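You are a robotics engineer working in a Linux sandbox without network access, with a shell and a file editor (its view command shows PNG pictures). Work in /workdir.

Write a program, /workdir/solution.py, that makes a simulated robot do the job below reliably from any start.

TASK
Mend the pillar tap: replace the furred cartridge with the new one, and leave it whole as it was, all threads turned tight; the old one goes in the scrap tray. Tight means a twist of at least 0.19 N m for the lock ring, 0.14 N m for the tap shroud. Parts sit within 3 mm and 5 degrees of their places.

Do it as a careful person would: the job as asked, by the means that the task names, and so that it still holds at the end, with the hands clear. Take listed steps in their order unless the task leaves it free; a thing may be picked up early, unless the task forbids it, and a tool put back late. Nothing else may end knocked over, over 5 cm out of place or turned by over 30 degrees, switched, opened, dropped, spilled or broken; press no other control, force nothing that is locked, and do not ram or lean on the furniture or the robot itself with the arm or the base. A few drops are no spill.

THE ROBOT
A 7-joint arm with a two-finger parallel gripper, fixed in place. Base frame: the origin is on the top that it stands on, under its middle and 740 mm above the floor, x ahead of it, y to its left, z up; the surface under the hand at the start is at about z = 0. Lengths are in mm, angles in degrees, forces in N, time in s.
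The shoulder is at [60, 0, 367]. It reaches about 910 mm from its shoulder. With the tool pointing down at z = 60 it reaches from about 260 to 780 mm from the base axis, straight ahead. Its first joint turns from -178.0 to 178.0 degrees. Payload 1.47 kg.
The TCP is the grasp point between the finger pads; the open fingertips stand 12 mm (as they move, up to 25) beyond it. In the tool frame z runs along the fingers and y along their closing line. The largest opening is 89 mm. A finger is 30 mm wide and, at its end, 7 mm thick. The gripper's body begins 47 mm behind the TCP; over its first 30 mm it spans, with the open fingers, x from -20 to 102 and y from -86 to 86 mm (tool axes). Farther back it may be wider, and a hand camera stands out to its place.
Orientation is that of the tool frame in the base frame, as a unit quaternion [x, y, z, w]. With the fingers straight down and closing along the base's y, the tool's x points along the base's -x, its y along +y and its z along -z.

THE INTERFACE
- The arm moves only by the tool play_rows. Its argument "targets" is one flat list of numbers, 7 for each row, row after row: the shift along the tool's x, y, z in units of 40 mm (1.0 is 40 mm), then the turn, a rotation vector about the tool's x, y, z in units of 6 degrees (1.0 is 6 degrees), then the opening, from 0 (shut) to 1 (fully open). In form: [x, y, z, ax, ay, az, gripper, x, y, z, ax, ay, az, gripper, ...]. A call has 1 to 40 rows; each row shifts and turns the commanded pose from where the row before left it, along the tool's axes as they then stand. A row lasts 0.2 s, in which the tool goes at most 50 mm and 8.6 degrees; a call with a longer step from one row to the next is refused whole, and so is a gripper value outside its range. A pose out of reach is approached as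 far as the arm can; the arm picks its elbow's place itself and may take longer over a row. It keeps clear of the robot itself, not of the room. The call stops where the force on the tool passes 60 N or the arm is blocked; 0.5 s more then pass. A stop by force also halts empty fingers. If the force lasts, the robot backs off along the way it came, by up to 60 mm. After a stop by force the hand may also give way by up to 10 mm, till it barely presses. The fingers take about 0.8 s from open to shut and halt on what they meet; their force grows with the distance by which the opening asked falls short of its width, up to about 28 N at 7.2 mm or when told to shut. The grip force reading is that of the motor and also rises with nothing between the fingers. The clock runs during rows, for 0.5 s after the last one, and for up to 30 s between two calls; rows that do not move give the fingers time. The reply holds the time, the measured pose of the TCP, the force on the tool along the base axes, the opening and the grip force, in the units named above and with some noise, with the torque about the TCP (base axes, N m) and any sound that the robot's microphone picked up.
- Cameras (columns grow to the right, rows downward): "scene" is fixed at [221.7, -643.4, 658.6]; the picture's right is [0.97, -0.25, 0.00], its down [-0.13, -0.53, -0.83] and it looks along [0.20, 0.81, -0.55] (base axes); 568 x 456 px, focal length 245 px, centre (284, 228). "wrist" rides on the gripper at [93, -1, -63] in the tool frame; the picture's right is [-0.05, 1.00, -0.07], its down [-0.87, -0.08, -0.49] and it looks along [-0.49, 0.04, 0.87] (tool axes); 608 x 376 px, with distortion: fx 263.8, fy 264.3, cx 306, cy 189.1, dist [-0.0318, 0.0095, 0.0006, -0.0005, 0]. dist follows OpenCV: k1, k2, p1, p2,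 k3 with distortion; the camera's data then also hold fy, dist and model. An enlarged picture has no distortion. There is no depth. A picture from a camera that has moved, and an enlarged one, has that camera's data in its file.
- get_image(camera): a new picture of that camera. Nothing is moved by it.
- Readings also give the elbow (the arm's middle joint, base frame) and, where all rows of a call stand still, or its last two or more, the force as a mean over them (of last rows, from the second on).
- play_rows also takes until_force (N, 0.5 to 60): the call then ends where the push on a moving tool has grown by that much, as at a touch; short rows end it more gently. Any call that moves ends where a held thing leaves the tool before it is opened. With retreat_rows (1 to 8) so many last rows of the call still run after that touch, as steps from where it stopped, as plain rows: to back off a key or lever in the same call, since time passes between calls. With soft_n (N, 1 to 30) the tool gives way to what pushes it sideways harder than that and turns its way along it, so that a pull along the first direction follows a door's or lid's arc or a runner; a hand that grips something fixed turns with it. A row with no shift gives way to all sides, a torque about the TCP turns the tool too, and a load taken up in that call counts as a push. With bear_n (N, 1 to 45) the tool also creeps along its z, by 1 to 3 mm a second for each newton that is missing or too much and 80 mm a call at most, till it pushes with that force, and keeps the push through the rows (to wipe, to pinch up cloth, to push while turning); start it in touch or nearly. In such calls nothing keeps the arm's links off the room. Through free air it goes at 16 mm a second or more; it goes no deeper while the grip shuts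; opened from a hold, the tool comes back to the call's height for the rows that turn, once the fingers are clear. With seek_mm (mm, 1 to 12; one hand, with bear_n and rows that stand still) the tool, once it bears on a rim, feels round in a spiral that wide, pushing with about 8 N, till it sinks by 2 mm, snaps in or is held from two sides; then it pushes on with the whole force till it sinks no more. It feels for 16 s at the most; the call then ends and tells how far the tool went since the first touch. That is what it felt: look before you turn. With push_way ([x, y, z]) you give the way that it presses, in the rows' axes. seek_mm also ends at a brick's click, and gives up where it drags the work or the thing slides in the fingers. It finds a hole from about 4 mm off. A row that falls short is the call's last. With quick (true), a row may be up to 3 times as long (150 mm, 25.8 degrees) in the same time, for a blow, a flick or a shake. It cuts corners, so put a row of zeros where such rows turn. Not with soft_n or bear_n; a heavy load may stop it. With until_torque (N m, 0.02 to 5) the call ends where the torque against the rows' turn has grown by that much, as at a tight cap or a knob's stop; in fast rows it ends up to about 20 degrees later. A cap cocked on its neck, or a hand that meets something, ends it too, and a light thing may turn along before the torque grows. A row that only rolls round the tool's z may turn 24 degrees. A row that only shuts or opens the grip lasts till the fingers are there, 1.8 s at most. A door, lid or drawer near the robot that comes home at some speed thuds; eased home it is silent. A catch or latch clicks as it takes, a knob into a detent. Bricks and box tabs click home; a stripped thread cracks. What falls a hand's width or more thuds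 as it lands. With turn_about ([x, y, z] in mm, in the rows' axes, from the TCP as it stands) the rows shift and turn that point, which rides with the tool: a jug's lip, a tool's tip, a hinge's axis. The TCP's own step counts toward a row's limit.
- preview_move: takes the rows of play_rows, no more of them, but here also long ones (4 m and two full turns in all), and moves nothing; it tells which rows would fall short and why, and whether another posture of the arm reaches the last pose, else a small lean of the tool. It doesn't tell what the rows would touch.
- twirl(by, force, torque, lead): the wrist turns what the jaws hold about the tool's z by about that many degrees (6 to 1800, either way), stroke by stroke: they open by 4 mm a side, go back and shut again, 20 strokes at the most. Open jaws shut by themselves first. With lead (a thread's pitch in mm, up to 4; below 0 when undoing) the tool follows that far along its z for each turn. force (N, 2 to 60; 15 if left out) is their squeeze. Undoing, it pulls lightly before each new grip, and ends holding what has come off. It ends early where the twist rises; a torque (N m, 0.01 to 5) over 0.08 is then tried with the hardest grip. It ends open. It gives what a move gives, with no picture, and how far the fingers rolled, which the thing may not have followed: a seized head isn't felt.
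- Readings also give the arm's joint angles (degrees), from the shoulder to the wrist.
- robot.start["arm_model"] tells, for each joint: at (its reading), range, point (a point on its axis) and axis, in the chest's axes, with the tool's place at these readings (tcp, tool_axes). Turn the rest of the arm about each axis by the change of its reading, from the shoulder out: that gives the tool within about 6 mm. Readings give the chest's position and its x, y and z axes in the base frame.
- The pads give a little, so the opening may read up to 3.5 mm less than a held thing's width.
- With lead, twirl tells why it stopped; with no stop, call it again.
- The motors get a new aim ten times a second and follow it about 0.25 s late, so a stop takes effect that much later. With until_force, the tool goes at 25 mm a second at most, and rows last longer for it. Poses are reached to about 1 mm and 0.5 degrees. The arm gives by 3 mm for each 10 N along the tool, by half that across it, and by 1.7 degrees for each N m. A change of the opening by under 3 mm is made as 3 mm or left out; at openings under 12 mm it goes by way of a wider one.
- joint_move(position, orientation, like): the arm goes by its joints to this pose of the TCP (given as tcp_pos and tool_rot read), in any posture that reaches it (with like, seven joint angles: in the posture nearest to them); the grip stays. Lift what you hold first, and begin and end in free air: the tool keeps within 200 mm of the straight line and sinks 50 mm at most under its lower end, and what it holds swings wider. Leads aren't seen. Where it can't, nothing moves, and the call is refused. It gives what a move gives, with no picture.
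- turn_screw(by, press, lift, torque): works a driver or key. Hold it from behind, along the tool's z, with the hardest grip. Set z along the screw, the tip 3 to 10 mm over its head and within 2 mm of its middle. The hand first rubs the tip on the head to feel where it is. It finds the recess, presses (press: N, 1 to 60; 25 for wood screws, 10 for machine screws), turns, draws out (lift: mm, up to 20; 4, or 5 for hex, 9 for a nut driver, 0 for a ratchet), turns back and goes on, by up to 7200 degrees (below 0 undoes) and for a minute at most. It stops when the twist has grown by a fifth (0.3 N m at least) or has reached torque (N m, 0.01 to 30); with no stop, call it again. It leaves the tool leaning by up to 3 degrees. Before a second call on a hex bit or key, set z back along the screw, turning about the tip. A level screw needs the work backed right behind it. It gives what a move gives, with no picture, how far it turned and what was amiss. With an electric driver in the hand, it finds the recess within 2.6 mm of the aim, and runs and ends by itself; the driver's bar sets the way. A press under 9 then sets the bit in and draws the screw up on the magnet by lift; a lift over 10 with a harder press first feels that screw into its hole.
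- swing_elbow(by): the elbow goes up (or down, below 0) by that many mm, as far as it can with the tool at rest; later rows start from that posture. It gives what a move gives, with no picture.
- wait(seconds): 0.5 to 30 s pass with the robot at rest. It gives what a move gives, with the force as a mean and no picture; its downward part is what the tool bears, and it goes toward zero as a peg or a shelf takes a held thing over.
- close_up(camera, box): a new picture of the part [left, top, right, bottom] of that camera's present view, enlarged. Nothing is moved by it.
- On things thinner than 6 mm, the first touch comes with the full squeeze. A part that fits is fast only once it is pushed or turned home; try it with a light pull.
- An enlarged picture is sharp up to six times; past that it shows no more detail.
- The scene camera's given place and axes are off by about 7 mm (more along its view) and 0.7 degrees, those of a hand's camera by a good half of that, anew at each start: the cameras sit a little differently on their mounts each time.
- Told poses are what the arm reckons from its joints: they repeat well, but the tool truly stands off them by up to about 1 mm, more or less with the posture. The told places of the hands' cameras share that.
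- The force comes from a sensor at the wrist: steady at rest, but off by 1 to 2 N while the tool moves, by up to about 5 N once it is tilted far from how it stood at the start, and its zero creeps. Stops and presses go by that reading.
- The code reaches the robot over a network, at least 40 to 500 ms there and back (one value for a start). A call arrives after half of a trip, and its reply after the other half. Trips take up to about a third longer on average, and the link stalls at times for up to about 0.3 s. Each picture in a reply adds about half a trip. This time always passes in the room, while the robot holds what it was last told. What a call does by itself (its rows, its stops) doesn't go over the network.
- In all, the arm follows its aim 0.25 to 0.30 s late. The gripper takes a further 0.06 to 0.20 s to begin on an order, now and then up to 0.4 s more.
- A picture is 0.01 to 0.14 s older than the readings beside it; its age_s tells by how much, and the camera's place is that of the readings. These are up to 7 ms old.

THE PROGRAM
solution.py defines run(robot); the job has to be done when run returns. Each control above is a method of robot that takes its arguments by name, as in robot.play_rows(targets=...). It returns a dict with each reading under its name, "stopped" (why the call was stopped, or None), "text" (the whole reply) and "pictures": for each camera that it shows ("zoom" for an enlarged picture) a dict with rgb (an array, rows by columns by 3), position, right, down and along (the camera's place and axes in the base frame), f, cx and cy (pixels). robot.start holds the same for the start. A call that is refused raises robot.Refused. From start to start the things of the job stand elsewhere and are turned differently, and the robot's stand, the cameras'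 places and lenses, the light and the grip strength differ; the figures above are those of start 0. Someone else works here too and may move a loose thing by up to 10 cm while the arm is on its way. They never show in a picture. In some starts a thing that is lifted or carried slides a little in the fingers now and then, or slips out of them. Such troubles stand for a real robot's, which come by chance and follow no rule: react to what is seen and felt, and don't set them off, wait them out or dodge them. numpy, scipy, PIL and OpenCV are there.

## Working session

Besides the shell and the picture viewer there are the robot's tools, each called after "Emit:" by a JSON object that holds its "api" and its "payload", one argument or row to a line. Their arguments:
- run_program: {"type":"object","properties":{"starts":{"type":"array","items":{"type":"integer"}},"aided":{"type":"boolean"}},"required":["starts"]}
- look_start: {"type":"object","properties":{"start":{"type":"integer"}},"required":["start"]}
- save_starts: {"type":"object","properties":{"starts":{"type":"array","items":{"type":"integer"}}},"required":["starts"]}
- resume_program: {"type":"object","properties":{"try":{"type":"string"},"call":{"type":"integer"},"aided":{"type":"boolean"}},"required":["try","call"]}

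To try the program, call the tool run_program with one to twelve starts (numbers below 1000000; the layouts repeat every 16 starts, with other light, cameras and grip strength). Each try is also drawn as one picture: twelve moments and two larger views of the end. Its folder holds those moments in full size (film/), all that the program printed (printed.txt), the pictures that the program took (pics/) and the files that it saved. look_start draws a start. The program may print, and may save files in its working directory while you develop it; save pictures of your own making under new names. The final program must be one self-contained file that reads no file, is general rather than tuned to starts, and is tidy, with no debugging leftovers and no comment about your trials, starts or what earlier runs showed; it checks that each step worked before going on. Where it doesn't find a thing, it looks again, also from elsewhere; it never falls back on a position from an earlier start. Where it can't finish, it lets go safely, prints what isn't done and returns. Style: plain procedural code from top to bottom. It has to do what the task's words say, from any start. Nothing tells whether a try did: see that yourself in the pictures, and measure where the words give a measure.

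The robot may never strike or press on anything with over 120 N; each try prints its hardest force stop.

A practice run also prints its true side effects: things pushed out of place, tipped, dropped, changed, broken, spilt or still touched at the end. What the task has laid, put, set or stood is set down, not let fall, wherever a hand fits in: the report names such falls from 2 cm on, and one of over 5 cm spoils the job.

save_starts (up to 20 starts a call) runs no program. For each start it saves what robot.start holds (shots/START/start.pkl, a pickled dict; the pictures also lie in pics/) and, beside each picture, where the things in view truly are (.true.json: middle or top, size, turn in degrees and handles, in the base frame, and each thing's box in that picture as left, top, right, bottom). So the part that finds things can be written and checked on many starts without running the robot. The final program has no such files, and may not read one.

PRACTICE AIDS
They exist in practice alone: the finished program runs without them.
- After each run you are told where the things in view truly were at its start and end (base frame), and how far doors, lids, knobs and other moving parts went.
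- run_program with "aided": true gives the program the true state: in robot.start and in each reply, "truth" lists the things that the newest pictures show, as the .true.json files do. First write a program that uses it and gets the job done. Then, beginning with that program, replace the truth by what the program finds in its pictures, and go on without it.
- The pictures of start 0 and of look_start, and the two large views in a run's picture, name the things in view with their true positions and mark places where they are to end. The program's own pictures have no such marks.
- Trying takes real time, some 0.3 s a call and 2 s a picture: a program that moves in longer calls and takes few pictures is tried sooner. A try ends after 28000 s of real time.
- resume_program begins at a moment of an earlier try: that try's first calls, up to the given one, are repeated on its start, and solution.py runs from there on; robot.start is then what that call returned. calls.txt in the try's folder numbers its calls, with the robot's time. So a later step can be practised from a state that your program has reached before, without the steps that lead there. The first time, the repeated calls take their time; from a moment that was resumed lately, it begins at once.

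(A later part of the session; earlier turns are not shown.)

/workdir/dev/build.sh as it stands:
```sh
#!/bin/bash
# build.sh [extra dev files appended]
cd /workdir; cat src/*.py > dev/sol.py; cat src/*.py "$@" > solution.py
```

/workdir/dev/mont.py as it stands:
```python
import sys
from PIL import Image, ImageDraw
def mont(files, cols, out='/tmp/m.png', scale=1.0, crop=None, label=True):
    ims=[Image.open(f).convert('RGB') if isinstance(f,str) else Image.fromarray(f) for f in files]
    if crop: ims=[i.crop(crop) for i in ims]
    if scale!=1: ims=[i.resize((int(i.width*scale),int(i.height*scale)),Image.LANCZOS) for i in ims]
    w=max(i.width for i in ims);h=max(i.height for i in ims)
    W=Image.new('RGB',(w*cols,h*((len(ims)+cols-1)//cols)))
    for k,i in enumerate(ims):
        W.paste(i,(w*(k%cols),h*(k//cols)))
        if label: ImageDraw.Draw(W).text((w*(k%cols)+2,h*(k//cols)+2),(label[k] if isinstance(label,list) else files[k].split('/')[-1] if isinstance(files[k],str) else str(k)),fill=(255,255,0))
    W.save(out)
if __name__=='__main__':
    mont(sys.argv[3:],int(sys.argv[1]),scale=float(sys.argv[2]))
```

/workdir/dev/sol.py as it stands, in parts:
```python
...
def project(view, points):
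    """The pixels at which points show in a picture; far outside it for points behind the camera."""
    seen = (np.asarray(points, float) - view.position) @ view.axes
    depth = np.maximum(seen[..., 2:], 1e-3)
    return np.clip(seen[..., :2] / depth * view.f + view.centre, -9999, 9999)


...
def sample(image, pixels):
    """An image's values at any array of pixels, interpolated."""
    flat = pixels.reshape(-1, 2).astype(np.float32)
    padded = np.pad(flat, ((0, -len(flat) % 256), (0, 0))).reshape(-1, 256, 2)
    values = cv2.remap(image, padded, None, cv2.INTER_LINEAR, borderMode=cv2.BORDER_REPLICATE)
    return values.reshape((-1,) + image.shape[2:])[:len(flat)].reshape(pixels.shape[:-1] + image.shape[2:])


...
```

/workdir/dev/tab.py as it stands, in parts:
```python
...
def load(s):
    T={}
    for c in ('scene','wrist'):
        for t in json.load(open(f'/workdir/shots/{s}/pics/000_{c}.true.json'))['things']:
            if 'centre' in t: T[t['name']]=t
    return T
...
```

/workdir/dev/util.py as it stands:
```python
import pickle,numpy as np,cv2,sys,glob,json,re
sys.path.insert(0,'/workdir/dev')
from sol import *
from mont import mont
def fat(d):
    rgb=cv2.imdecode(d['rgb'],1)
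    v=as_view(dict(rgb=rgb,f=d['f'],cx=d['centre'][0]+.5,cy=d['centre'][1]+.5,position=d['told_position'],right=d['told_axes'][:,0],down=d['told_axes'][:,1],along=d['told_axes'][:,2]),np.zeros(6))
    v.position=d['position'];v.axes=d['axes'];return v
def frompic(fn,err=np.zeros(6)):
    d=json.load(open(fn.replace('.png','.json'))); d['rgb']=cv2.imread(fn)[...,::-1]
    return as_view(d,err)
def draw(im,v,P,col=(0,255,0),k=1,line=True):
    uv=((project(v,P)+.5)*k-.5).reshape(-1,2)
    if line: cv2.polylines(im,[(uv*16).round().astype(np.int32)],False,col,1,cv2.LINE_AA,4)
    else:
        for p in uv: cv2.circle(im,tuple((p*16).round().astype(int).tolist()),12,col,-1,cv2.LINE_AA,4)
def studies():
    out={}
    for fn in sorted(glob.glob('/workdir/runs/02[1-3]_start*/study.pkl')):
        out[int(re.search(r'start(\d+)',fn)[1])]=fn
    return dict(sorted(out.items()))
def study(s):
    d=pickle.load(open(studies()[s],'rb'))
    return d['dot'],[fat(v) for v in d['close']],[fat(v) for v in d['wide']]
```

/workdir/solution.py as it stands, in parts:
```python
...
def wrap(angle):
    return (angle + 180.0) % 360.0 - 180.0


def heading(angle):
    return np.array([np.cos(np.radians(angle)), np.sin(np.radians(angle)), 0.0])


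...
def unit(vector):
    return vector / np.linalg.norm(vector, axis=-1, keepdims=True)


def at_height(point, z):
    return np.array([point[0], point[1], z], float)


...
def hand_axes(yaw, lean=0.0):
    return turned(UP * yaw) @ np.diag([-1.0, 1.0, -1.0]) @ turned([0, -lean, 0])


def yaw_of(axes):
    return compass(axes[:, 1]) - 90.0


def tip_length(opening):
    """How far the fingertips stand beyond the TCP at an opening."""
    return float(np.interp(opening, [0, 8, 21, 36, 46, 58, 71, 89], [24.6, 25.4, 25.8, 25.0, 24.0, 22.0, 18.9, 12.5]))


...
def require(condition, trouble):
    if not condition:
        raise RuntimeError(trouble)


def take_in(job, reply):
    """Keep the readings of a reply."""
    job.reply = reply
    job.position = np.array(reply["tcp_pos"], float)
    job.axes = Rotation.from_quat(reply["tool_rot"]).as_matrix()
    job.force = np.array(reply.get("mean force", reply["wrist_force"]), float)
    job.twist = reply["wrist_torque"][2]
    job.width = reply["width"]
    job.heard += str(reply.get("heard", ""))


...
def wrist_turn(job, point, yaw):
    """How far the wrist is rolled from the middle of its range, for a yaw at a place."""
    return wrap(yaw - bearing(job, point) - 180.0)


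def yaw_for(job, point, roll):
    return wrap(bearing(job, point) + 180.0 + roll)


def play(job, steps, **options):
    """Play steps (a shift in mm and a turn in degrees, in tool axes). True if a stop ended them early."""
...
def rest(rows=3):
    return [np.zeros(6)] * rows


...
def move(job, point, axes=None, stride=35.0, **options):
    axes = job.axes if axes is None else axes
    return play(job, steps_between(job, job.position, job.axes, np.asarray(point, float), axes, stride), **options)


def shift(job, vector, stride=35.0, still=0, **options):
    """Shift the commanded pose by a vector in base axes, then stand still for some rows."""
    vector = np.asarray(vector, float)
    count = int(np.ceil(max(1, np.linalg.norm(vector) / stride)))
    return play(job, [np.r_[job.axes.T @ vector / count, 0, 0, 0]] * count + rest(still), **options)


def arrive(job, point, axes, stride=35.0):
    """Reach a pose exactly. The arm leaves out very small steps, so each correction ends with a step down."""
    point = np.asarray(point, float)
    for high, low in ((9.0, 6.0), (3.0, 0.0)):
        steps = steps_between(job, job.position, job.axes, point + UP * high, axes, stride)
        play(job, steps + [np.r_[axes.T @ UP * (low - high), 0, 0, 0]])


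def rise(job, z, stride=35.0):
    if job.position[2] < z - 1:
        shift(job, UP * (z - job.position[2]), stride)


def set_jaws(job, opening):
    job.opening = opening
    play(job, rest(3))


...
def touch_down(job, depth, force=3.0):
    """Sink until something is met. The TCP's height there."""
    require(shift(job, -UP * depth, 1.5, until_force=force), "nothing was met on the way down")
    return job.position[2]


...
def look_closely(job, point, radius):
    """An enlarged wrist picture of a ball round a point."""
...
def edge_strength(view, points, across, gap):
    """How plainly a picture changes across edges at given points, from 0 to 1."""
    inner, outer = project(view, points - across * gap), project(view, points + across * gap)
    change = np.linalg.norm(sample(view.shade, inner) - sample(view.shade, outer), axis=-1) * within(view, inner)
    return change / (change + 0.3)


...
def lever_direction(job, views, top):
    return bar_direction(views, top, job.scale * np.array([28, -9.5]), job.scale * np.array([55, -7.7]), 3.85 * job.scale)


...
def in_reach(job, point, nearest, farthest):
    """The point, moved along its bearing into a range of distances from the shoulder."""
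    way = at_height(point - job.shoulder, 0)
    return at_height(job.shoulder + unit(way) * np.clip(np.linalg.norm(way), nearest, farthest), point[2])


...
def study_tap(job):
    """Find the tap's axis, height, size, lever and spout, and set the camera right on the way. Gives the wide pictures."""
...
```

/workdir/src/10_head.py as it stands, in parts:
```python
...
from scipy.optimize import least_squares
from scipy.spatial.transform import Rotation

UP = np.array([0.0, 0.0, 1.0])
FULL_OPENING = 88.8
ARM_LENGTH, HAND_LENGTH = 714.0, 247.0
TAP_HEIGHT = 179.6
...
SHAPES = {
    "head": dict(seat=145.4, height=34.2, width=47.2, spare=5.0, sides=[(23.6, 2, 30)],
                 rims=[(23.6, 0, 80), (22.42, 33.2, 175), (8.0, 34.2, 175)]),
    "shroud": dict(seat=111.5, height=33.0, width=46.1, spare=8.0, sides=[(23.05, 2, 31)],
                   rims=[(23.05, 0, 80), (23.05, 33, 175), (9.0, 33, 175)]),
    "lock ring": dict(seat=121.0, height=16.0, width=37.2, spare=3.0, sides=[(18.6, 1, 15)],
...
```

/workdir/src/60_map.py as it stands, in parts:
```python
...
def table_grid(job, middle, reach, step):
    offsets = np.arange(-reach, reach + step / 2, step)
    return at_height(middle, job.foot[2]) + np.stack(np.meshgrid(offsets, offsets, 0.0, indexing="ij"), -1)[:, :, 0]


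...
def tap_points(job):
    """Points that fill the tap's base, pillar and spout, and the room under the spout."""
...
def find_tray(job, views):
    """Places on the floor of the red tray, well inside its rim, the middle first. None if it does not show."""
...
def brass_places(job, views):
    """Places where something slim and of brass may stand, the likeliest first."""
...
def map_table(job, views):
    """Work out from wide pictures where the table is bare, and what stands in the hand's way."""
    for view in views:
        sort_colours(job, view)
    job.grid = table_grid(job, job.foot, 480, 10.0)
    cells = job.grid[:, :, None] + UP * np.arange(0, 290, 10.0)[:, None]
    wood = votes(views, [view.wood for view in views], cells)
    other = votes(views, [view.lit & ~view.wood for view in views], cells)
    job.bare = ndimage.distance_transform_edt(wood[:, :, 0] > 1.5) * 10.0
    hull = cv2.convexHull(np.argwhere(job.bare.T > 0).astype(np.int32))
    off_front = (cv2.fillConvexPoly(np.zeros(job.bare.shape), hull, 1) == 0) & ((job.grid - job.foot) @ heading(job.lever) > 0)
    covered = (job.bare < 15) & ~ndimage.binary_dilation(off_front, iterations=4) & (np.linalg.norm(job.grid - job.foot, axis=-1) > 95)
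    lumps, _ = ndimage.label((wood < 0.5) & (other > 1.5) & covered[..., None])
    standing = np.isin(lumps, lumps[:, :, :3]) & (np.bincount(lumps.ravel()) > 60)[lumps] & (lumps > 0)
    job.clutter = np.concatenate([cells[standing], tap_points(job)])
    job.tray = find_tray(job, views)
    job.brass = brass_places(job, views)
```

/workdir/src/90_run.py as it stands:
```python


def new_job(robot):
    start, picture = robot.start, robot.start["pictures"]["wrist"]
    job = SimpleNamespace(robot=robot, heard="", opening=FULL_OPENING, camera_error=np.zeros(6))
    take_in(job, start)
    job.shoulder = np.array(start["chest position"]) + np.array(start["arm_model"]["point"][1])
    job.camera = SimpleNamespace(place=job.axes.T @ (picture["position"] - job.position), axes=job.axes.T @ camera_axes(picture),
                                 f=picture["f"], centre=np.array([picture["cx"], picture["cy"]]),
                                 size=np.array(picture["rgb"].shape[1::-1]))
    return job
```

View /tmp/m.png

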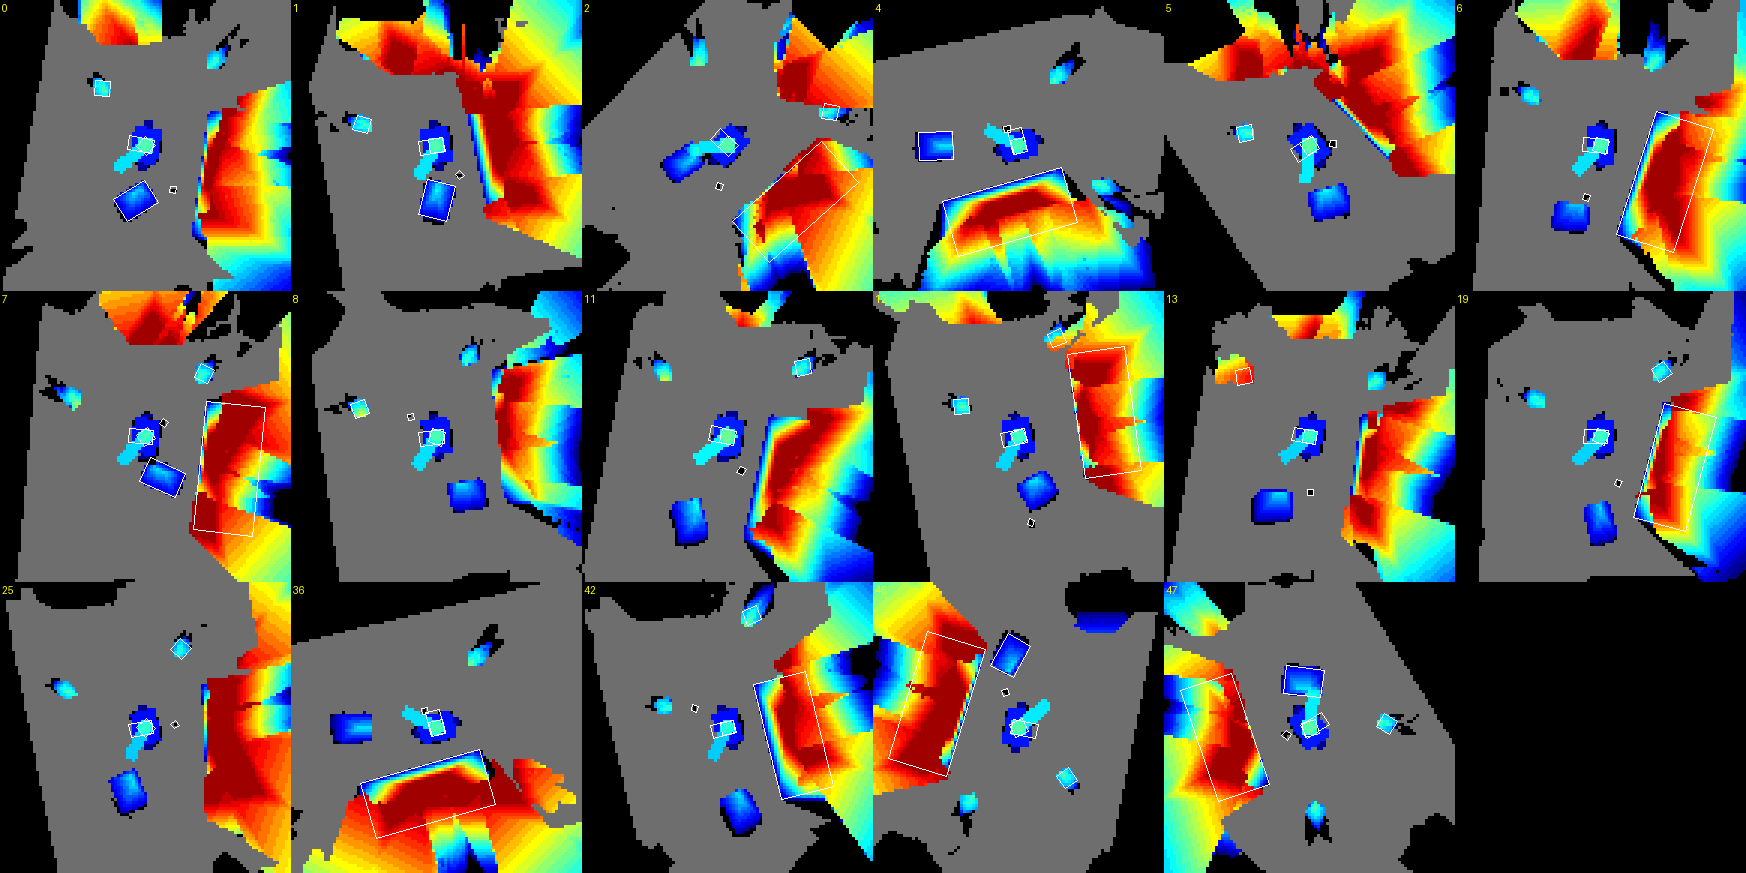

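```bash
cd /workdir && python - <<'E'
import pickle,numpy as np
from scipy.spatial.transform import Rotation as R
A=[]
for s in range(56):
    d=pickle.load(open(f'shots/{s}/start.pkl','rb')); p=d['pictures']['wrist']; M=R.from_quat(d['tool_rot']).as_matrix()
    A.append(np.r_[M.T@(np.array(p['position'])-d['tcp_pos']),M.T@p['along'],p['f'],d['chest position'][2]])
A=np.array(A); np.set_printoptions(suppress=True); print(A.min(0).round(2),A.max(0).round(2))
p='src/60_map.py'; s=open(p).read()
a=s.index("    job.clutter = np.concatenate")
s=s[:a]+'''    job.clutter = cells[standing & ~ndimage.binary_erosion(standing)]
    job.brass = brass_places(job, views)
    job.tray = find_tray(job, views)
    if job.tray is not None:
        over_tray = cKDTree(job.tray[:, :2]).query(job.clutter[:, :2])[0] < 45
        job.clutter = job.clutter[~over_tray | (job.clutter[:, 2] < job.foot[2] + 25)]
'''
open(p,'w').write(s)
p='src/10_head.py'; s=open(p).read()
s=s.replace("from scipy.spatial.transform","from scipy.spatial import cKDTree\nfrom scipy.spatial.transform")
open(p,'w').write(s)
E
cat > src/65_room.py <<'E'


# ---------------------------------------------------------------- room for the hand

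def hand_boxes(job, opening):
    """Boxes (low corner, high corner) in tool axes that hold the fingers, links, body, wrist and camera."""
    half, eye = opening / 2, job.camera.place
    boxes = [(-15, 15, half + 9, 5, 26), (-15, 15, half + 22, -20, 5), (-17, 17, half + 38, -35, -20),
             (-20, 25, max(72, half + 45), -80, -35), (-60, 40, 55, -135, -75), (-52, 52, 52, -310, -130)]
    boxes = [((back, -side, low), (front, side, high)) for back, front, side, low, high in boxes]
    return np.array(boxes + [((20, eye[1] - 22, -135), (eye[0] + 22, eye[1] + 22, eye[2] + 12))])


def obstacles(job, near, skip):
    """The points of all that stands near a place, but for one part."""
    clutter = job.clutter
    if skip.place is not None:
        clutter = clutter[np.linalg.norm(clutter - skip.place - UP * 25, axis=1) > 45]
    points = [job.tap, clutter]
    for part in job.parts:
        if part.place is not None and part is not skip:
            points.append([part.place + heading(angle) * radius + UP * z
                           for radius, z, _ in part.rims for angle in range(0, 360, 15)])
            if part is job.head:
                points.append([part.place + heading(part.lever) * radius + UP * part.height for radius in range(20, 66, 4)])
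    points = np.concatenate(points)
    return points[np.linalg.norm((points - near)[:, :2], axis=1) < 260]


def room(job, points, point, axes, opening):
    """The least distance between the hand in a pose and some points."""
    local = (points - point) @ axes
    return min(np.linalg.norm(local - np.clip(local, low, high), axis=1).min(initial=99.0) for low, high in hand_boxes(job, opening))


def reachable(job, point, axes):
    wrists = np.array([point, at_height(point, job.cruise)]) - axes[:, 2] * HAND_LENGTH - job.shoulder
    return np.linalg.norm(wrists, axis=1).max() < ARM_LENGTH and np.linalg.norm(wrists[0, :2]) > 225


def best_pose(job, part, place, lean=0, yaws=None):
    """The hand's axes that leave it most room when it holds a part at a place: (room, axes)."""
    points, best = obstacles(job, place, part), (-1.0, None)
    for yaw in [yaw_for(job, place, roll) for roll in range(-150, 151, 10)] if yaws is None else yaws:
        axes = hand_axes(yaw, lean)
        point, roll = grip_point(part, place, axes), abs(wrist_turn(job, place, yaw))
        if roll < 156 and reachable(job, point, axes):
            gap = min(30.0, room(job, points, point, axes, part.opening)) - roll / 150
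            best = max(best, (gap, axes), key=lambda option: option[0])
    return best


def grip_point(part, place, axes):
    """Where the TCP is when the hand holds a part whose foot is at a place."""
    return place + UP * (part.spare + 5) - axes[:, 2] * (part.grip - part.spare - 5)


def free_spot(job, part):
    """A bare spot near the tap on which to stand a part, and the hand's axes for it."""
    distance = np.linalg.norm((job.grid - job.shoulder)[..., :2], axis=-1)
    fit = (job.bare > 45) & (distance > 290) & (distance < 660) & (np.linalg.norm(job.grid - job.foot, axis=-1) > 125)
    for other in job.parts:
        if other.place is not None and other is not part:
            fit &= np.linalg.norm(job.grid - other.place, axis=-1) > (105 if job.head in (part, other) else 80)
    spots = job.grid[fit]
    for spot in spots[np.argsort(np.linalg.norm(spots - job.foot - heading(job.lever) * 40, axis=1))][::3]:
        if np.linalg.norm((obstacles(job, spot, part) - spot)[:, :2], axis=1).min(initial=99.0) > (80 if part is job.head else 60):
            gap, axes = best_pose(job, part, spot)
            if gap > 25:
                return spot, axes
    raise RuntimeError("there is no free spot for the " + part.name)


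def travel(job, point, axes):
    """Go to a pose over a point, high enough to pass over all that stands on the way."""
    start, way = job.position[:2], (point - job.position)[:2]
    share = np.clip((job.clutter[:, :2] - start) @ way / max(1.0, way @ way), 0, 1)
    passed = np.linalg.norm(job.clutter[:, :2] - start - share[:, None] * way, axis=1) < 50
    height = max(job.cruise, job.clutter[passed, 2].max(initial=0.0) + 75)
    rise(job, height, 25)
    move(job, at_height(point, height), axes, 25)
E
cat > src/70_parts.py <<'E'


# ---------------------------------------------------------------- seeing the parts

def new_part(job, name, shape):
    part = SimpleNamespace(**{key: np.multiply(value, job.scale) for key, value in SHAPES[shape].items()})
    part.name, part.place = name, None
    part.grip = part.spare + tip_length(part.width)
    part.opening = 2 * part.sides[0, 0] + 14
    part.seat = job.foot + UP * part.seat
    job.parts.append(part)
    return part


def outline(part, foot, axis, eye):
    """Points on the edges that a round part shows to an eye, and the directions across these edges."""
    side = unit(np.cross(axis, eye - foot))
    points, across = [], []
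    for radius, z, arc in part.rims:
        angles = np.radians(np.linspace(-arc, arc, 18))[:, None]
        across.append(np.cross(side, axis) * np.cos(angles) + side * np.sin(angles))
        points.append(foot + axis * z + across[-1] * radius)
    for radius, low, high in part.sides:
        for out in (side, -side):
            across.append(np.tile(out, (8, 1)))
            points.append(foot + axis * np.linspace(low, high, 8)[:, None] + out * radius)
    return np.concatenate(points), np.concatenate(across)


def likeness(views, part, feet, axis, gap):
    """How well a part's outline meets the pictures' edges, for each of some places of its foot."""
    total, middle = 0, feet.mean(0)
    for view in views:
        points, across = outline(part, middle, axis, view.position)
        total = total + edge_strength(view, points + (feet - middle)[:, None], across, gap).mean(1)
    return total / len(views)


def fit_standing(job, views, part, place, reach):
    """The place near a given one at which a part stands on the table, and its likeness there."""
    for reach, step, gap in ((reach, 1.0, 1.0), (1.2, 0.15, 0.5)):
        feet = table_grid(job, place, reach, step).reshape(-1, 3)
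        scores = likeness(views, part, feet, UP, gap)
        place = feet[scores.argmax()]
    return place, scores.max()


def views_of(job, point, radius):
    """Close pictures of a point on the table from three sides."""
    spot = in_reach(job, point, 270, 690)
    side = 1 if wrist_turn(job, job.position, yaw_of(job.axes)) > 0 else -1
    views = []
    for roll in (110, 0, -110):
        travel(job, spot, hand_axes(yaw_for(job, spot, roll * side)))
        play(job, rest(1))
        views.append(look_closely(job, point, radius))
    return views


def locate(job, part):
    views = views_of(job, part.place + UP * part.height / 2, 70 if part is job.head else 50)
    part.place, score = fit_standing(job, views, part, part.place, 14)
    if part is job.head:
        part.lever = lever_direction(job, views, part.place + UP * part.height)
    return views, score
E
cat > src/80_work.py <<'E'


# ---------------------------------------------------------------- picking up and setting down

def grasp(job, part):
    set_jaws(job, 0)
    require(abs(job.width - part.width) < 2.0, "the " + part.name + " is not in the fingers")


def set_down(job, part, spot, axes):
    point = grip_point(part, spot, axes)
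    travel(job, point, axes)
    arrive(job, point + UP * 22, axes, 25)
    touch_down(job, 32)
    set_jaws(job, part.opening)
    part.place = spot
    if part is job.head:
        part.lever = yaw_of(job.axes) + part.lever_in_hand
    rise(job, job.position[2] + 50, 15)


def park(job, part):
    set_down(job, part, *free_spot(job, part))


def head_yaws(job, lever):
    """The yaws at which the fingers miss the head's lever and the wrist can bring it to its old direction."""
    return [lever + turn for turn in (180, 170, 190, 160, 200, 150, 210, 0, -15, 15, -30, 30)
            if abs(wrist_turn(job, job.foot, job.lever + turn)) < 152]


def pick_up(job, part):
    set_jaws(job, FULL_OPENING)
    locate(job, part)
    for lean in (0, -8, 8, -16, 16, -24, 24, -32, -40):
        gap, axes = best_pose(job, part, part.place, lean, head_yaws(job, part.lever) if part is job.head else None)
        if gap > 6:
            break
    require(gap > 6, "the hand cannot get at the " + part.name)
    point = grip_point(part, part.place, axes)
    job.opening = part.opening
    travel(job, point, axes)
    arrive(job, point + UP * 45, axes, 25)
    arrive(job, point, axes, 12)
    grasp(job, part)
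    part.place = None
    if part is job.head:
        part.lever_in_hand = part.lever - yaw_of(job.axes)
    rise(job, job.position[2] + 30, 15)
    if lean:
        park(job, part)
        pick_up(job, part)


# ---------------------------------------------------------------- work at the tap

def take_hold(job, part, yaw, high=0.0):
    """Grip a part that sits in the tap."""
    point, job.opening = part.seat + UP * (part.grip + high), part.opening
    travel(job, point, hand_axes(yaw))
    arrive(job, point, hand_axes(yaw), 20)
    play(job, rest(3))
    job.tare = job.force
    grasp(job, part)


def ease(job, step):
    """Take a step along the tap's axis, giving way to the sideways force. The force along the axis after it."""
    shift(job, UP * step + at_height(np.clip(0.2 * (job.force - job.tare), -1, 1), 0), still=2)
    return job.force[2] - job.tare[2]


def pull_out(job, part, length):
    top = job.position[2] + length
    for _ in range(40):
        if job.position[2] > top:
            break
        require(ease(job, 2.5) > -55, "the " + part.name + " does not come out")
    require(abs(job.width - part.width) < 2.0, "the " + part.name + " slid out of the fingers")


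def roll_hand(job, angle, step, lead=0.0, **options):
    """Roll the hand about its own axis, clockwise from above for positive angles, following a thread's lead."""
    count = int(np.ceil(abs(angle) / step))
    return play(job, [np.array([0, 0, lead / 360, 0, 0, 1]) * angle / count] * count, **options)


def regrip(job, part, roll, height):
    """Let go of a part in the tap, roll the wrist back and take hold again."""
    set_jaws(job, part.opening)
    yaw = yaw_for(job, job.foot, roll)
    arrive(job, at_height(job.foot, height), hand_axes(yaw))
    play(job, rest(2))
    job.tare = job.force
    grasp(job, part)


def unscrew(job, part):
    take_hold(job, part, yaw_for(job, job.foot, -90))
    height = job.position[2]
    for _ in range(14):
        roll_hand(job, -10, 2, PITCH)
        roll_hand(job, -170, 14, PITCH)
        height += PITCH / 2
        if ease(job, 2.0) > -2.5 and ease(job, 2.0) > -2.5 and ease(job, 2.0) > -2.5:
            return pull_out(job, part, 12)
        regrip(job, part, -90, height)
    raise RuntimeError("the " + part.name + " does not come off its thread")


def bring_over(job, part, yaw, high):
    point = part.seat + UP * (part.grip + high)
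    travel(job, point, hand_axes(yaw))
    arrive(job, point, hand_axes(yaw), 20)
    play(job, rest(3))
    job.tare = job.force


def proud(job, part):
    """How far a held part stands above its seat."""
    return job.position[2] - part.grip - part.seat[2]


def screw_on(job, part):
    pick_up(job, part)
    bring_over(job, part, yaw_for(job, job.foot, 90), job.top[2] - part.seat[2] - 4)
    touch_down(job, proud(job, part) + 4, 4.0)
    require(proud(job, part) < 7, "the " + part.name + " does not go down onto its thread")
    height = job.position[2]
    for _ in range(14):
        stopped = roll_hand(job, 180, 10, bear_n=4, until_torque=0.12)
        if stopped and tighten(job):
            set_jaws(job, part.opening)
            return
        height = max(height - PITCH / 2, part.seat[2] + part.grip)
        regrip(job, part, 90, height)
    raise RuntimeError("the " + part.name + " does not come tight")


def tighten(job):
    """Turn on in small steps while the wrist has room. True once the thread stands firm."""
    while wrist_turn(job, job.foot, yaw_of(job.axes)) > -150:
        roll_hand(job, 2.5, 2.5)
        if job.twist > FIRM_TWIST:
            return True
    return False


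def push_in(job, part):
    pick_up(job, part)
    bring_over(job, part, yaw_for(job, job.foot, 90), 40)
    for _ in range(30):
        force = ease(job, -2.5)
        if force > 40:
            break
    require(proud(job, part) < 1, "the new cartridge does not go into its socket")
    while ease(job, 2.0) > 6:
        pass
    set_jaws(job, part.opening)


def scrap(job, part):
    take_hold(job, part, yaw_for(job, job.foot, 90))
    pull_out(job, part, 34)
    for spot in job.tray[::4]:
        gap, axes = best_pose(job, part, spot)
        if gap > 8:
            return set_down(job, part, spot, axes)
    raise RuntimeError("the tray is out of reach")


def take_off_head(job, part):
    take_hold(job, part, head_yaws(job, job.lever)[0])
    part.lever_in_hand = job.lever - yaw_of(job.axes)
    pull_out(job, part, 22)


def fit_head(job, part):
    pick_up(job, part)
    bring_over(job, part, job.lever - part.lever_in_hand, 30)
    touch_down(job, 34, 5.0)
    require(proud(job, part) < 4, "the head does not go onto the spindle")
    set_jaws(job, part.opening)
    rise(job, job.top[2] + 40)
    set_jaws(job, 0)
    job.tare = job.force
    touch_down(job, 25)
    job.heard = ""
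    while "snap" not in job.heard and ease(job, -1.5) < 45:
        pass
    rise(job, job.top[2] + 45)


def feel_table(job):
    """Touch the table, which tells the tap's size more exactly than the pictures do."""
    probe = new_part(job, "fingertips", "lock ring")
    spot, axes = free_spot(job, probe)
    travel(job, spot, axes)
    move(job, spot + UP * (tip_length(0) + 12), axes, 25)
    job.foot[2] = job.grid[..., 2] = touch_down(job, 24) - tip_length(0)
    job.scale = (job.top[2] - job.foot[2]) / TAP_HEIGHT
E
cat >> src/10_head.py <<'E'
PITCH = 1.5
FIRM_TWIST = 0.34
E
cat >> src/90_run.py <<'E'


def study(job):
    wide = study_tap(job)
    job.cruise = job.foot[2] + 235
    job.tap, job.parts, job.head = tap_points(job), [], None
    map_table(job, wide)
    new_part(job, "new cartridge", "cartridge").place = job.brass[0]
    feel_table(job)
    job.parts = []
    job.head, job.shroud, job.ring = (new_part(job, name, name) for name in ("head", "shroud", "lock ring"))
    job.old, job.new = (new_part(job, name, "cartridge") for name in ("furred cartridge", "new cartridge"))
    job.new.place = at_height(job.brass[0], job.foot[2])


def run(robot):
    job = new_job(robot)
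    study(job)
    take_off_head(job, job.head)
    park(job, job.head)
    for part in (job.shroud, job.ring):
        unscrew(job, part)
        park(job, part)
    scrap(job, job.old)
    push_in(job, job.new)
    screw_on(job, job.ring)
    screw_on(job, job.shroud)
    fit_head(job, job.head)
    set_jaws(job, FULL_OPENING)
    rise(job, job.top[2] + 150)
E
cat > dev/log.py <<'E'


import pickle, sys, functools
_L = dict(f=open('log.txt', 'w'), job=None, n=0, truth={}, last={})
def slim(v):
    return dict(rgb=cv2.imencode('.png', v.rgb)[1], f=v.f, centre=v.centre, told_position=v.told_position, told_axes=v.told_axes, position=v.position, axes=v.axes)
def _w(*a):
    print(*a, file=_L['f'], flush=True)
_NAMES = {'head': 'tap head', 'shroud': 'tap shroud'}
_take_in = take_in
def take_in(job, reply):
    _take_in(job, reply); _L['job'] = job
    st = []; f = sys._getframe(1)
    while f and f.f_code.co_name != 'run':
        if f.f_code.co_name not in ('play', 'wrapped'): st.append(f.f_code.co_name)
        f = f.f_back
    ch = []
    T = reply.get('truth', [])
    for t in (T['things'] if isinstance(T, dict) else T):
        if 'centre' in t:
            key = (t['centre'], t['yaw'], t['tilt'])
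            _L['truth'][t['name']] = t
            if _L['last'].get(t['name']) != key:
                d = (np.array(t['centre']) - job.position) @ job.axes
                ch.append('%s %s y%d t%d%s' % (t['name'], [int(v) for v in t['centre']], t['yaw'], t['tilt'], ' in(%.0f,%.0f,%.0f)' % tuple(d) if np.linalg.norm(d) < 60 else ''))
            _L['last'][t['name']] = key
    _w('#%d %.0f' % (_L['n'], reply['t']), '>'.join(st[::-1]), 'p', job.position.tolist(), 'y%.1f' % wrap(yaw_of(job.axes)), 'F', job.force.round(1).tolist(), 'T', job.twist, 'w', job.width, reply.get('heard', ''), (reply.get('stopped') or '')[:70], '|', '; '.join(ch))
class _Robot:
    def __init__(self, r): self.r = r; self.start = r.start; self.Refused = r.Refused
    def __getattr__(self, name):
        def call(**kw):
            _L['n'] += 1
            return getattr(self.r, name)(**kw)
        return call
_fit_standing = fit_standing
def fit_standing(job, views, part, place, *a, **k):
    out = _fit_standing(job, views, part, place, *a, **k)
    t = _L['truth'].get(_NAMES.get(part.name, part.name), {})
    _w('FIT', part.name, np.round(place, 1), '->', np.round(out[0], 1), 'score %.2f' % out[1], 'true', t.get('centre'), t.get('yaw'), t.get('tilt'))
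    pickle.dump(dict(views=[slim(v) for v in views], name=part.name, place=out[0], guess=place, score=out[1], scale=job.scale, foot=job.foot, truth=t), open('fit%04d.pkl' % _L['n'], 'wb'))
    return out
_bring_over = bring_over
def bring_over(job, part, *a, **k):
    out = _bring_over(job, part, *a, **k)
    v = look_closely(job, job.position - UP * (part.grip - part.height / 2), 45)
    pickle.dump(dict(view=slim(v), name=part.name, position=job.position, axes=job.axes, scale=job.scale, foot=job.foot, truth=_L['truth'].get(_NAMES.get(part.name, part.name), {})), open('hand%04d.pkl' % _L['n'], 'wb'))
    return out
_grasp = grasp
def grasp(job, part):
    if 'truth' in job.reply and _NAMES.get(part.name, part.name) not in str(job.reply['truth']):
        look_closely(job, job.position - UP * 15, 45)
    return _grasp(job, part)
_run = run
def run(robot):
    try:
        _run(_Robot(robot))
    except Exception as e:
        import traceback
        print('FAILED', repr(e), [f.name for f in traceback.extract_tb(e.__traceback__)][2:], traceback.extract_tb(e.__traceback__)[-1].lineno)
    job = _L['job']
    print('foot', job.foot.round(1), 'scale %.3f' % job.scale, 'lever %.1f' % job.lever)
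E
dev/build.sh dev/log.py; python -c "import ast;ast.parse(open('/workdir/solution.py').read())"
```

```text
[ 82.3   -6.42 -67.73  -0.59  -0.06   0.81 231.6  366.8 ] [ 94.7    5.63 -59.5   -0.44   0.07   0.9  297.1  367.3 ]
```

Emit:
{"api": "run_program", "payload": {
  "starts": [0,4],
  "aided": true
}}

```text
start 0: the program ran to its end; ended at 569 s after 293 calls; force stops 0; side effects: lock ring is still touched; picture: runs/024_start0/film.png
truly, at the start (base frame, mm): new cartridge middle [614.0, 179.0, 32.0], turned -95.0 degrees; tap shroud middle [468.0, 89.0, 128.0], turned 137.0 degrees; tap head middle [465.0, 72.0, 162.0], turned -10.0 degrees; scrap tray top [652.0, 56.0, 4.0], turned 122.0 degrees; shampoo flask middle [277.0, -57.0, 60.0], turned -4.0 degrees; scrap tray middle [652.0, 56.0, 11.0], turned 122.0 degrees
truly, at the end (base frame, mm): new cartridge middle [468.0, 89.0, 133.0], turned 110.0 degrees; lock ring middle [469.0, 88.0, 141.0], turned 177.0 degrees; tap shroud middle [329.0, 120.0, 17.0], turned -121.0 degrees; tap head middle [416.0, -43.0, 17.0], turned -45.0 degrees; furred cartridge middle [653.0, 58.0, 36.0], turned -86.0 degrees; scrap tray top [653.0, 56.0, 4.0], turned 122.0 degrees; scrap tray middle [653.0, 56.0, 11.0], turned 122.0 degrees; shampoo flask middle [277.0, -57.0, 60.0], turned -4.0 degrees; leaflet middle [571.0, 366.0, 132.0], turned -8.0 degrees; hand wash flask middle [182.0, 321.0, 60.0], turned 38.0 degrees
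FAILED RuntimeError('the lock ring does not go down onto its thread') ['screw_on', 'require'] 118
foot [4.687e+02 8.900e+01 2.000e-01] scale 1.000 lever -100.0

start 4: the program ran to its end; ended at 400 s after 227 calls; force stops 0; side effects: none; picture: runs/024_start4/film.png
truly, at the start (base frame, mm): new cartridge middle [70.0, 599.0, 31.0], turned -175.0 degrees; tap shroud middle [126.0, 639.0, 126.0], turned -76.0 degrees; tap head middle [109.0, 634.0, 160.0], turned -76.0 degrees; scrap tray top [126.0, 362.0, 3.0], turned -88.0 degrees; scrap tray middle [126.0, 362.0, 10.0], turned -88.0 degrees; leaflet middle [347.0, 608.0, 129.0], turned -74.0 degrees
truly, at the end (base frame, mm): new cartridge middle [70.0, 599.0, 31.0], turned -175.0 degrees; lock ring middle [185.0, 499.0, 7.0], turned 144.0 degrees; tap shroud middle [-34.0, 539.0, 15.0], turned -111.0 degrees; tap head middle [-41.0, 656.0, 16.0], turned -113.0 degrees; furred cartridge middle [126.0, 358.0, 35.0], turned 110.0 degrees; scrap tray top [126.0, 362.0, 3.0], turned -88.0 degrees; leaflet middle [347.0, 608.0, 129.0], turned -74.0 degrees; shampoo flask middle [-109.0, 772.0, 59.0], turned -62.0 degrees; scrap tray middle [126.0, 362.0, 10.0], turned -88.0 degrees; hand wash flask middle [264.0, 924.0, 59.0], turned -84.0 degrees
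FAILED RuntimeError('the hand cannot get at the new cartridge') ['push_in', 'pick_up', 'require'] 118
foot [125.9 638.2  -1.7] scale 0.992 lever -165.8
```

```bash
cd /workdir; grep FIT runs/024_start*/log.txt; grep -n "push_in" runs/024_start0/log.txt | tail -32 | cut -d: -f2- | cut -c1-200;  tail -12 runs/024_start0/log.txt | cut -c1-220; python dev/mont.py 3 0.7 $(ls runs/024_start0/pics/*zoom.png | tail -8) runs/024_start0/film/$(ls runs/024_start0/film | tail -1)
```

```text
runs/024_start0/log.txt:FIT new cartridge [6.127e+02 1.770e+02 2.000e-01] -> [6.141e+02 1.780e+02 2.000e-01] score 0.75 true [614.0, 179.0, 32.0] -95.0 0
runs/024_start0/log.txt:FIT lock ring [4.087e+02 1.990e+02 2.000e-01] -> [4.082e+02 1.995e+02 2.000e-01] score 0.73 true [408.0, 200.0, 8.0] -26.0 0
runs/024_start4/log.txt:FIT new cartridge [ 69.9 598.2  -1.7] -> [ 69.9 598.5  -1.7] score 0.59 true [70.0, 599.0, 31.0] -175.0 0
#237 472 push_in>ease>shift p [468.9, 89.2, 189.6] y-77.8 F [0.0, 0.2, -0.5] T 0.0 w 16.0   | new cartridge [469, 89, 162] y109 t1 in(-0,0,28)
#238 473 push_in>ease>shift p [469.4, 88.9, 187.6] y-77.8 F [0.4, -0.5, 0.2] T 0.0 w 16.0   | new cartridge [469, 89, 160] y109 t1 in(0,-0,28)
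#239 474 push_in>ease>shift p [469.5, 89.1, 187.5] y-77.7 F [-1.5, -1.7, 7.0] T 0.0 w 16.0   | 
#240 476 push_in>ease>shift p [469.3, 89.4, 185.8] y-77.7 F [-2.2, -1.0, 8.1] T 0.0 w 16.0   | new cartridge [469, 89, 158] y109 t1 in(-0,-0,28)
#241 478 push_in>ease>shift p [469.3, 89.5, 183.2] y-77.7 F [-2.0, -0.7, 7.8] T 0.0 w 16.0   | new cartridge [469, 89, 156] y109 t1 in(-0,-0,27)
#242 479 push_in>ease>shift p [469.0, 89.6, 182.9] y-77.7 F [-2.6, -2.0, 13.0] T -0.02 w 16.0   | new cartridge [469, 90, 155] y109 t1 in(0,0,28)
#243 481 push_in>ease>shift p [469.2, 89.7, 180.7] y-77.7 F [-1.9, -0.6, 13.1] T 0.0 w 16.0   | new cartridge [469, 90, 153] y110 t1 in(0,-0,28)
#244 482 push_in>ease>shift p [469.1, 89.6, 178.4] y-77.7 F [-1.3, 0.0, 12.6] T 0.0 w 16.0   | new cartridge [469, 89, 151] y110 t1 in(-1,-0,27)
#245 484 push_in>ease>shift p [469.0, 89.4, 175.7] y-77.7 F [-1.6, -0.4, 13.0] T 0.0 w 16.0   | new cartridge [469, 89, 148] y110 t1 in(-0,-0,28)
#246 485 push_in>ease>shift p [468.8, 89.7, 173.5] y-77.7 F [-0.7, -0.6, 12.6] T 0.01 w 16.0   | new cartridge [469, 90, 146] y110 t1 in(0,0,28)
#247 487 push_in>ease>shift p [468.9, 89.5, 170.6] y-77.7 F [-1.5, -0.8, 13.2] T 0.0 w 16.0   | new cartridge [469, 90, 143] y110 t1 in(0,0,28)
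#248 488 push_in>ease>shift p [468.6, 89.5, 168.7] y-77.7 F [0.4, -0.5, 11.9] T 0.01 w 16.0   | new cartridge [469, 90, 141] y110 t0 in(0,0,28)
#249 490 push_in>ease>shift p [468.8, 89.4, 165.3] y-77.7 F [-1.2, -0.5, 12.8] T 0.01 w 16.0   | new cartridge [469, 90, 138] y110 t0 in(0,0,27)
#250 491 push_in>ease>shift p [468.6, 89.6, 163.7] y-77.7 F [-1.1, -0.6, 12.7] T 0.0 w 16.0   | new cartridge [469, 90, 136] y110 t0 in(0,0,28)
#251 493 push_in>ease>shift p [468.1, 89.3, 160.8] y-77.7 F [0.4, 0.6, 12.0] T 0.0 w 16.0   | new cartridge [469, 89, 133] y110 t0 in(-1,1,28)
#252 494 push_in>ease>shift p [468.3, 89.4, 160.3] y-77.7 F [-2.9, -1.2, 16.9] T 0.0 w 16.0   | 
#253 496 push_in>ease>shift p [468.4, 89.3, 159.1] y-77.7 F [-3.0, -2.2, 20.9] T -0.02 w 16.0   | 
#254 497 push_in>ease>shift p [468.5, 89.2, 157.8] y-77.7 F [-2.7, -1.0, 22.6] T 0.01 w 16.0   | 
#255 499 push_in>ease>shift p [468.5, 89.2, 157.7] y-77.7 F [-4.6, -2.3, 28.0] T -0.03 w 16.0   | 
#256 500 push_in>ease>shift p [468.4, 89.2, 157.6] y-77.7 F [-3.6, -1.6, 31.4] T -0.04 w 16.0   | 
#257 502 push_in>ease>shift p [468.4, 89.2, 157.5] y-77.7 F [-3.8, -3.2, 37.8] T -0.02 w 16.0   | 
#258 503 push_in>ease>shift p [468.4, 89.2, 157.4] y-77.7 F [-4.5, -2.6, 41.9] T -0.03 w 16.0   | 
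#259 505 push_in>ease>shift p [468.3, 89.2, 157.3] y-77.7 F [0.4, 0.6, 35.4] T -0.03 w 16.0   | 
#260 506 push_in>ease>shift p [468.2, 89.1, 157.3] y-77.7 F [2.1, 1.6, 30.8] T -0.01 w 16.0   | 
#261 508 push_in>ease>shift p [468.3, 89.1, 157.3] y-77.7 F [0.7, 0.7, 27.7] T 0.01 w 16.0   | 
#262 509 push_in>ease>shift p [468.3, 89.1, 157.3] y-77.7 F [2.7, 1.9, 22.5] T 0.0 w 16.0   | 
#263 511 push_in>ease>shift p [468.3, 89.1, 157.3] y-77.7 F [1.5, 1.1, 19.4] T 0.01 w 16.0   | 
#264 512 push_in>ease>shift p [467.6, 89.0, 157.5] y-77.7 F [2.5, 1.9, 15.1] T 0.03 w 16.0   | new cartridge [468, 89, 133] y110 t0 in(-0,0,25)
#265 514 push_in>ease>shift p [467.6, 89.0, 157.5] y-77.7 F [1.9, 1.4, 11.3] T 0.01 w 16.0   | 
#266 515 push_in>ease>shift p [467.6, 89.0, 157.5] y-77.7 F [3.5, 2.6, 6.5] T 0.01 w 16.0   | 
#267 517 push_in>ease>shift p [467.6, 89.0, 157.5] y-77.7 F [2.6, 1.9, 3.2] T 0.0 w 16.0   | 
#268 519 push_in>set_jaws p [467.6, 89.0, 157.5] y-77.7 F [-0.2, 0.2, 0.1] T 0.0 w 34.9   | 
#281 541 screw_on>pick_up>arrive p [408.9, 199.2, 78.7] y80.0 F [-0.3, -0.3, 0.0] T 0.0 w 50.8   | 
#282 543 screw_on>pick_up>arrive p [407.8, 199.8, 73.6] y79.4 F [-0.2, 0.3, 0.0] T 0.0 w 50.8   | 
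#283 544 screw_on>pick_up>arrive p [408.3, 199.7, 34.4] y79.9 F [0.0, 0.2, -0.1] T 0.0 w 50.8   | 
#284 546 screw_on>pick_up>arrive p [408.0, 198.8, 27.7] y79.9 F [-0.3, -0.2, 0.4] T -0.01 w 50.8   | 
#285 548 screw_on>pick_up>grasp>grasp>set_jaws p [408.2, 199.0, 27.9] y79.9 F [-0.3, -0.0, 0.3] T 0.0 w 36.4   | 
#286 549 screw_on>pick_up>rise>shift p [407.9, 199.1, 57.7] y79.9 F [-0.4, -0.1, -0.5] T 0.0 w 36.4   | lock ring [408, 200, 38] y-26 t1 in(-1,0,20)
#287 552 screw_on>bring_over>bring_over>travel>rise>shift p [407.7, 199.0, 235.6] y79.8 F [0.0, 0.3, -0.3] T 0.01 w 36.4   | lock ring [408, 200, 216] y-26 t0 in(-1,-0,20)
#288 558 screw_on>bring_over>bring_over>travel>move p [468.9, 89.2, 235.5] y-77.8 F [0.1, 0.3, -0.5] T -0.01 w 36.0   | lock ring [469, 89, 212] y177 t1 in(-0,-0,24)
#289 559 screw_on>bring_over>bring_over>arrive p [468.4, 89.2, 209.2] y-77.4 F [-0.1, 0.6, -0.5] T 0.0 w 36.0   | lock ring [469, 89, 186] y177 t0 in(-0,1,23)
#290 560 screw_on>bring_over>bring_over>arrive p [468.4, 88.5, 204.4] y-77.9 F [-0.5, 0.2, -0.4] T -0.01 w 36.0   | lock ring [469, 88, 181] y177 t1 in(-1,0,23)
#291 562 screw_on>bring_over>bring_over p [468.8, 89.3, 204.7] y-77.9 F [-0.4, 0.4, -0.5] T 0.0 w 36.0   | lock ring [469, 89, 181] y177 t1 in(-0,-0,24)
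#293 569 screw_on>touch_down>shift p [468.5, 89.3, 165.0] y-77.9 F [-0.9, 0.5, 0.1] T 0.0 w 36.0  stopped in row 29: the force on the tool changed by as much as was ask | lock ring [469, 88, 141] y177 t1 in(-1,0,24)
```

View /tmp/m.png

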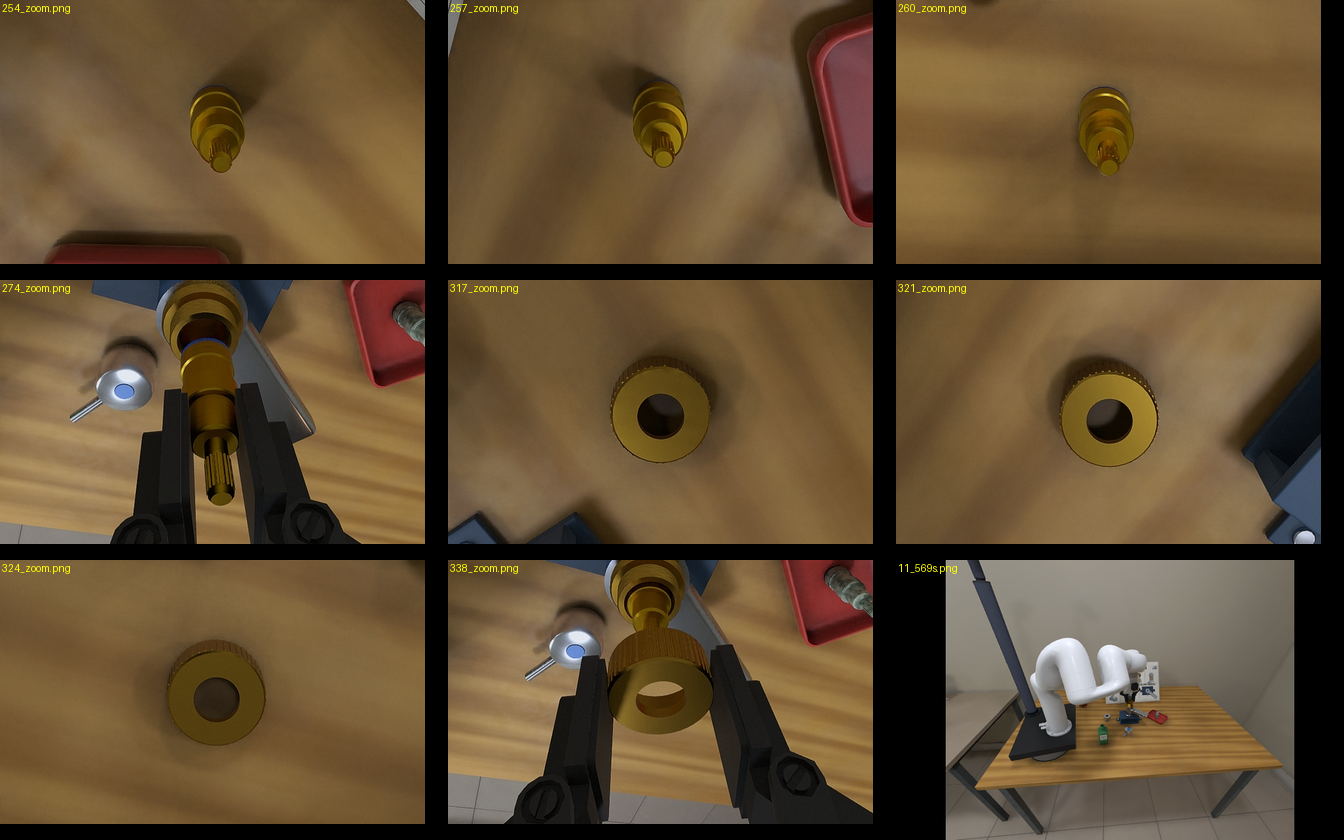

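```bash
cd /workdir && cat > dev/t.py <<'E'
from util import *
d=pickle.load(open(sorted(glob.glob('runs/024_start0/hand*.pkl'))[0],'rb')); v=fat(d['view'])
ims=[]
for x in (15,8):
    Y,Z=np.meshgrid(np.arange(-60,60,.2),np.arange(40,-40,-.2))
    P=d['position']+np.stack([Y*0+x,Y,Z],-1)@d['axes'].T
    im=np.clip(sample(v.rgb,project(v,P)).astype(float)**.6*11,0,255).astype(np.uint8)
    im[::50,::2]=(255,0,0); im[::2,::50]=(255,0,0); im[200]=(0,255,0); im[:,300]=(0,255,0)
    ims.append(im)
mont(ims,2)
E
python dev/t.py
```

```text
(no output)
```

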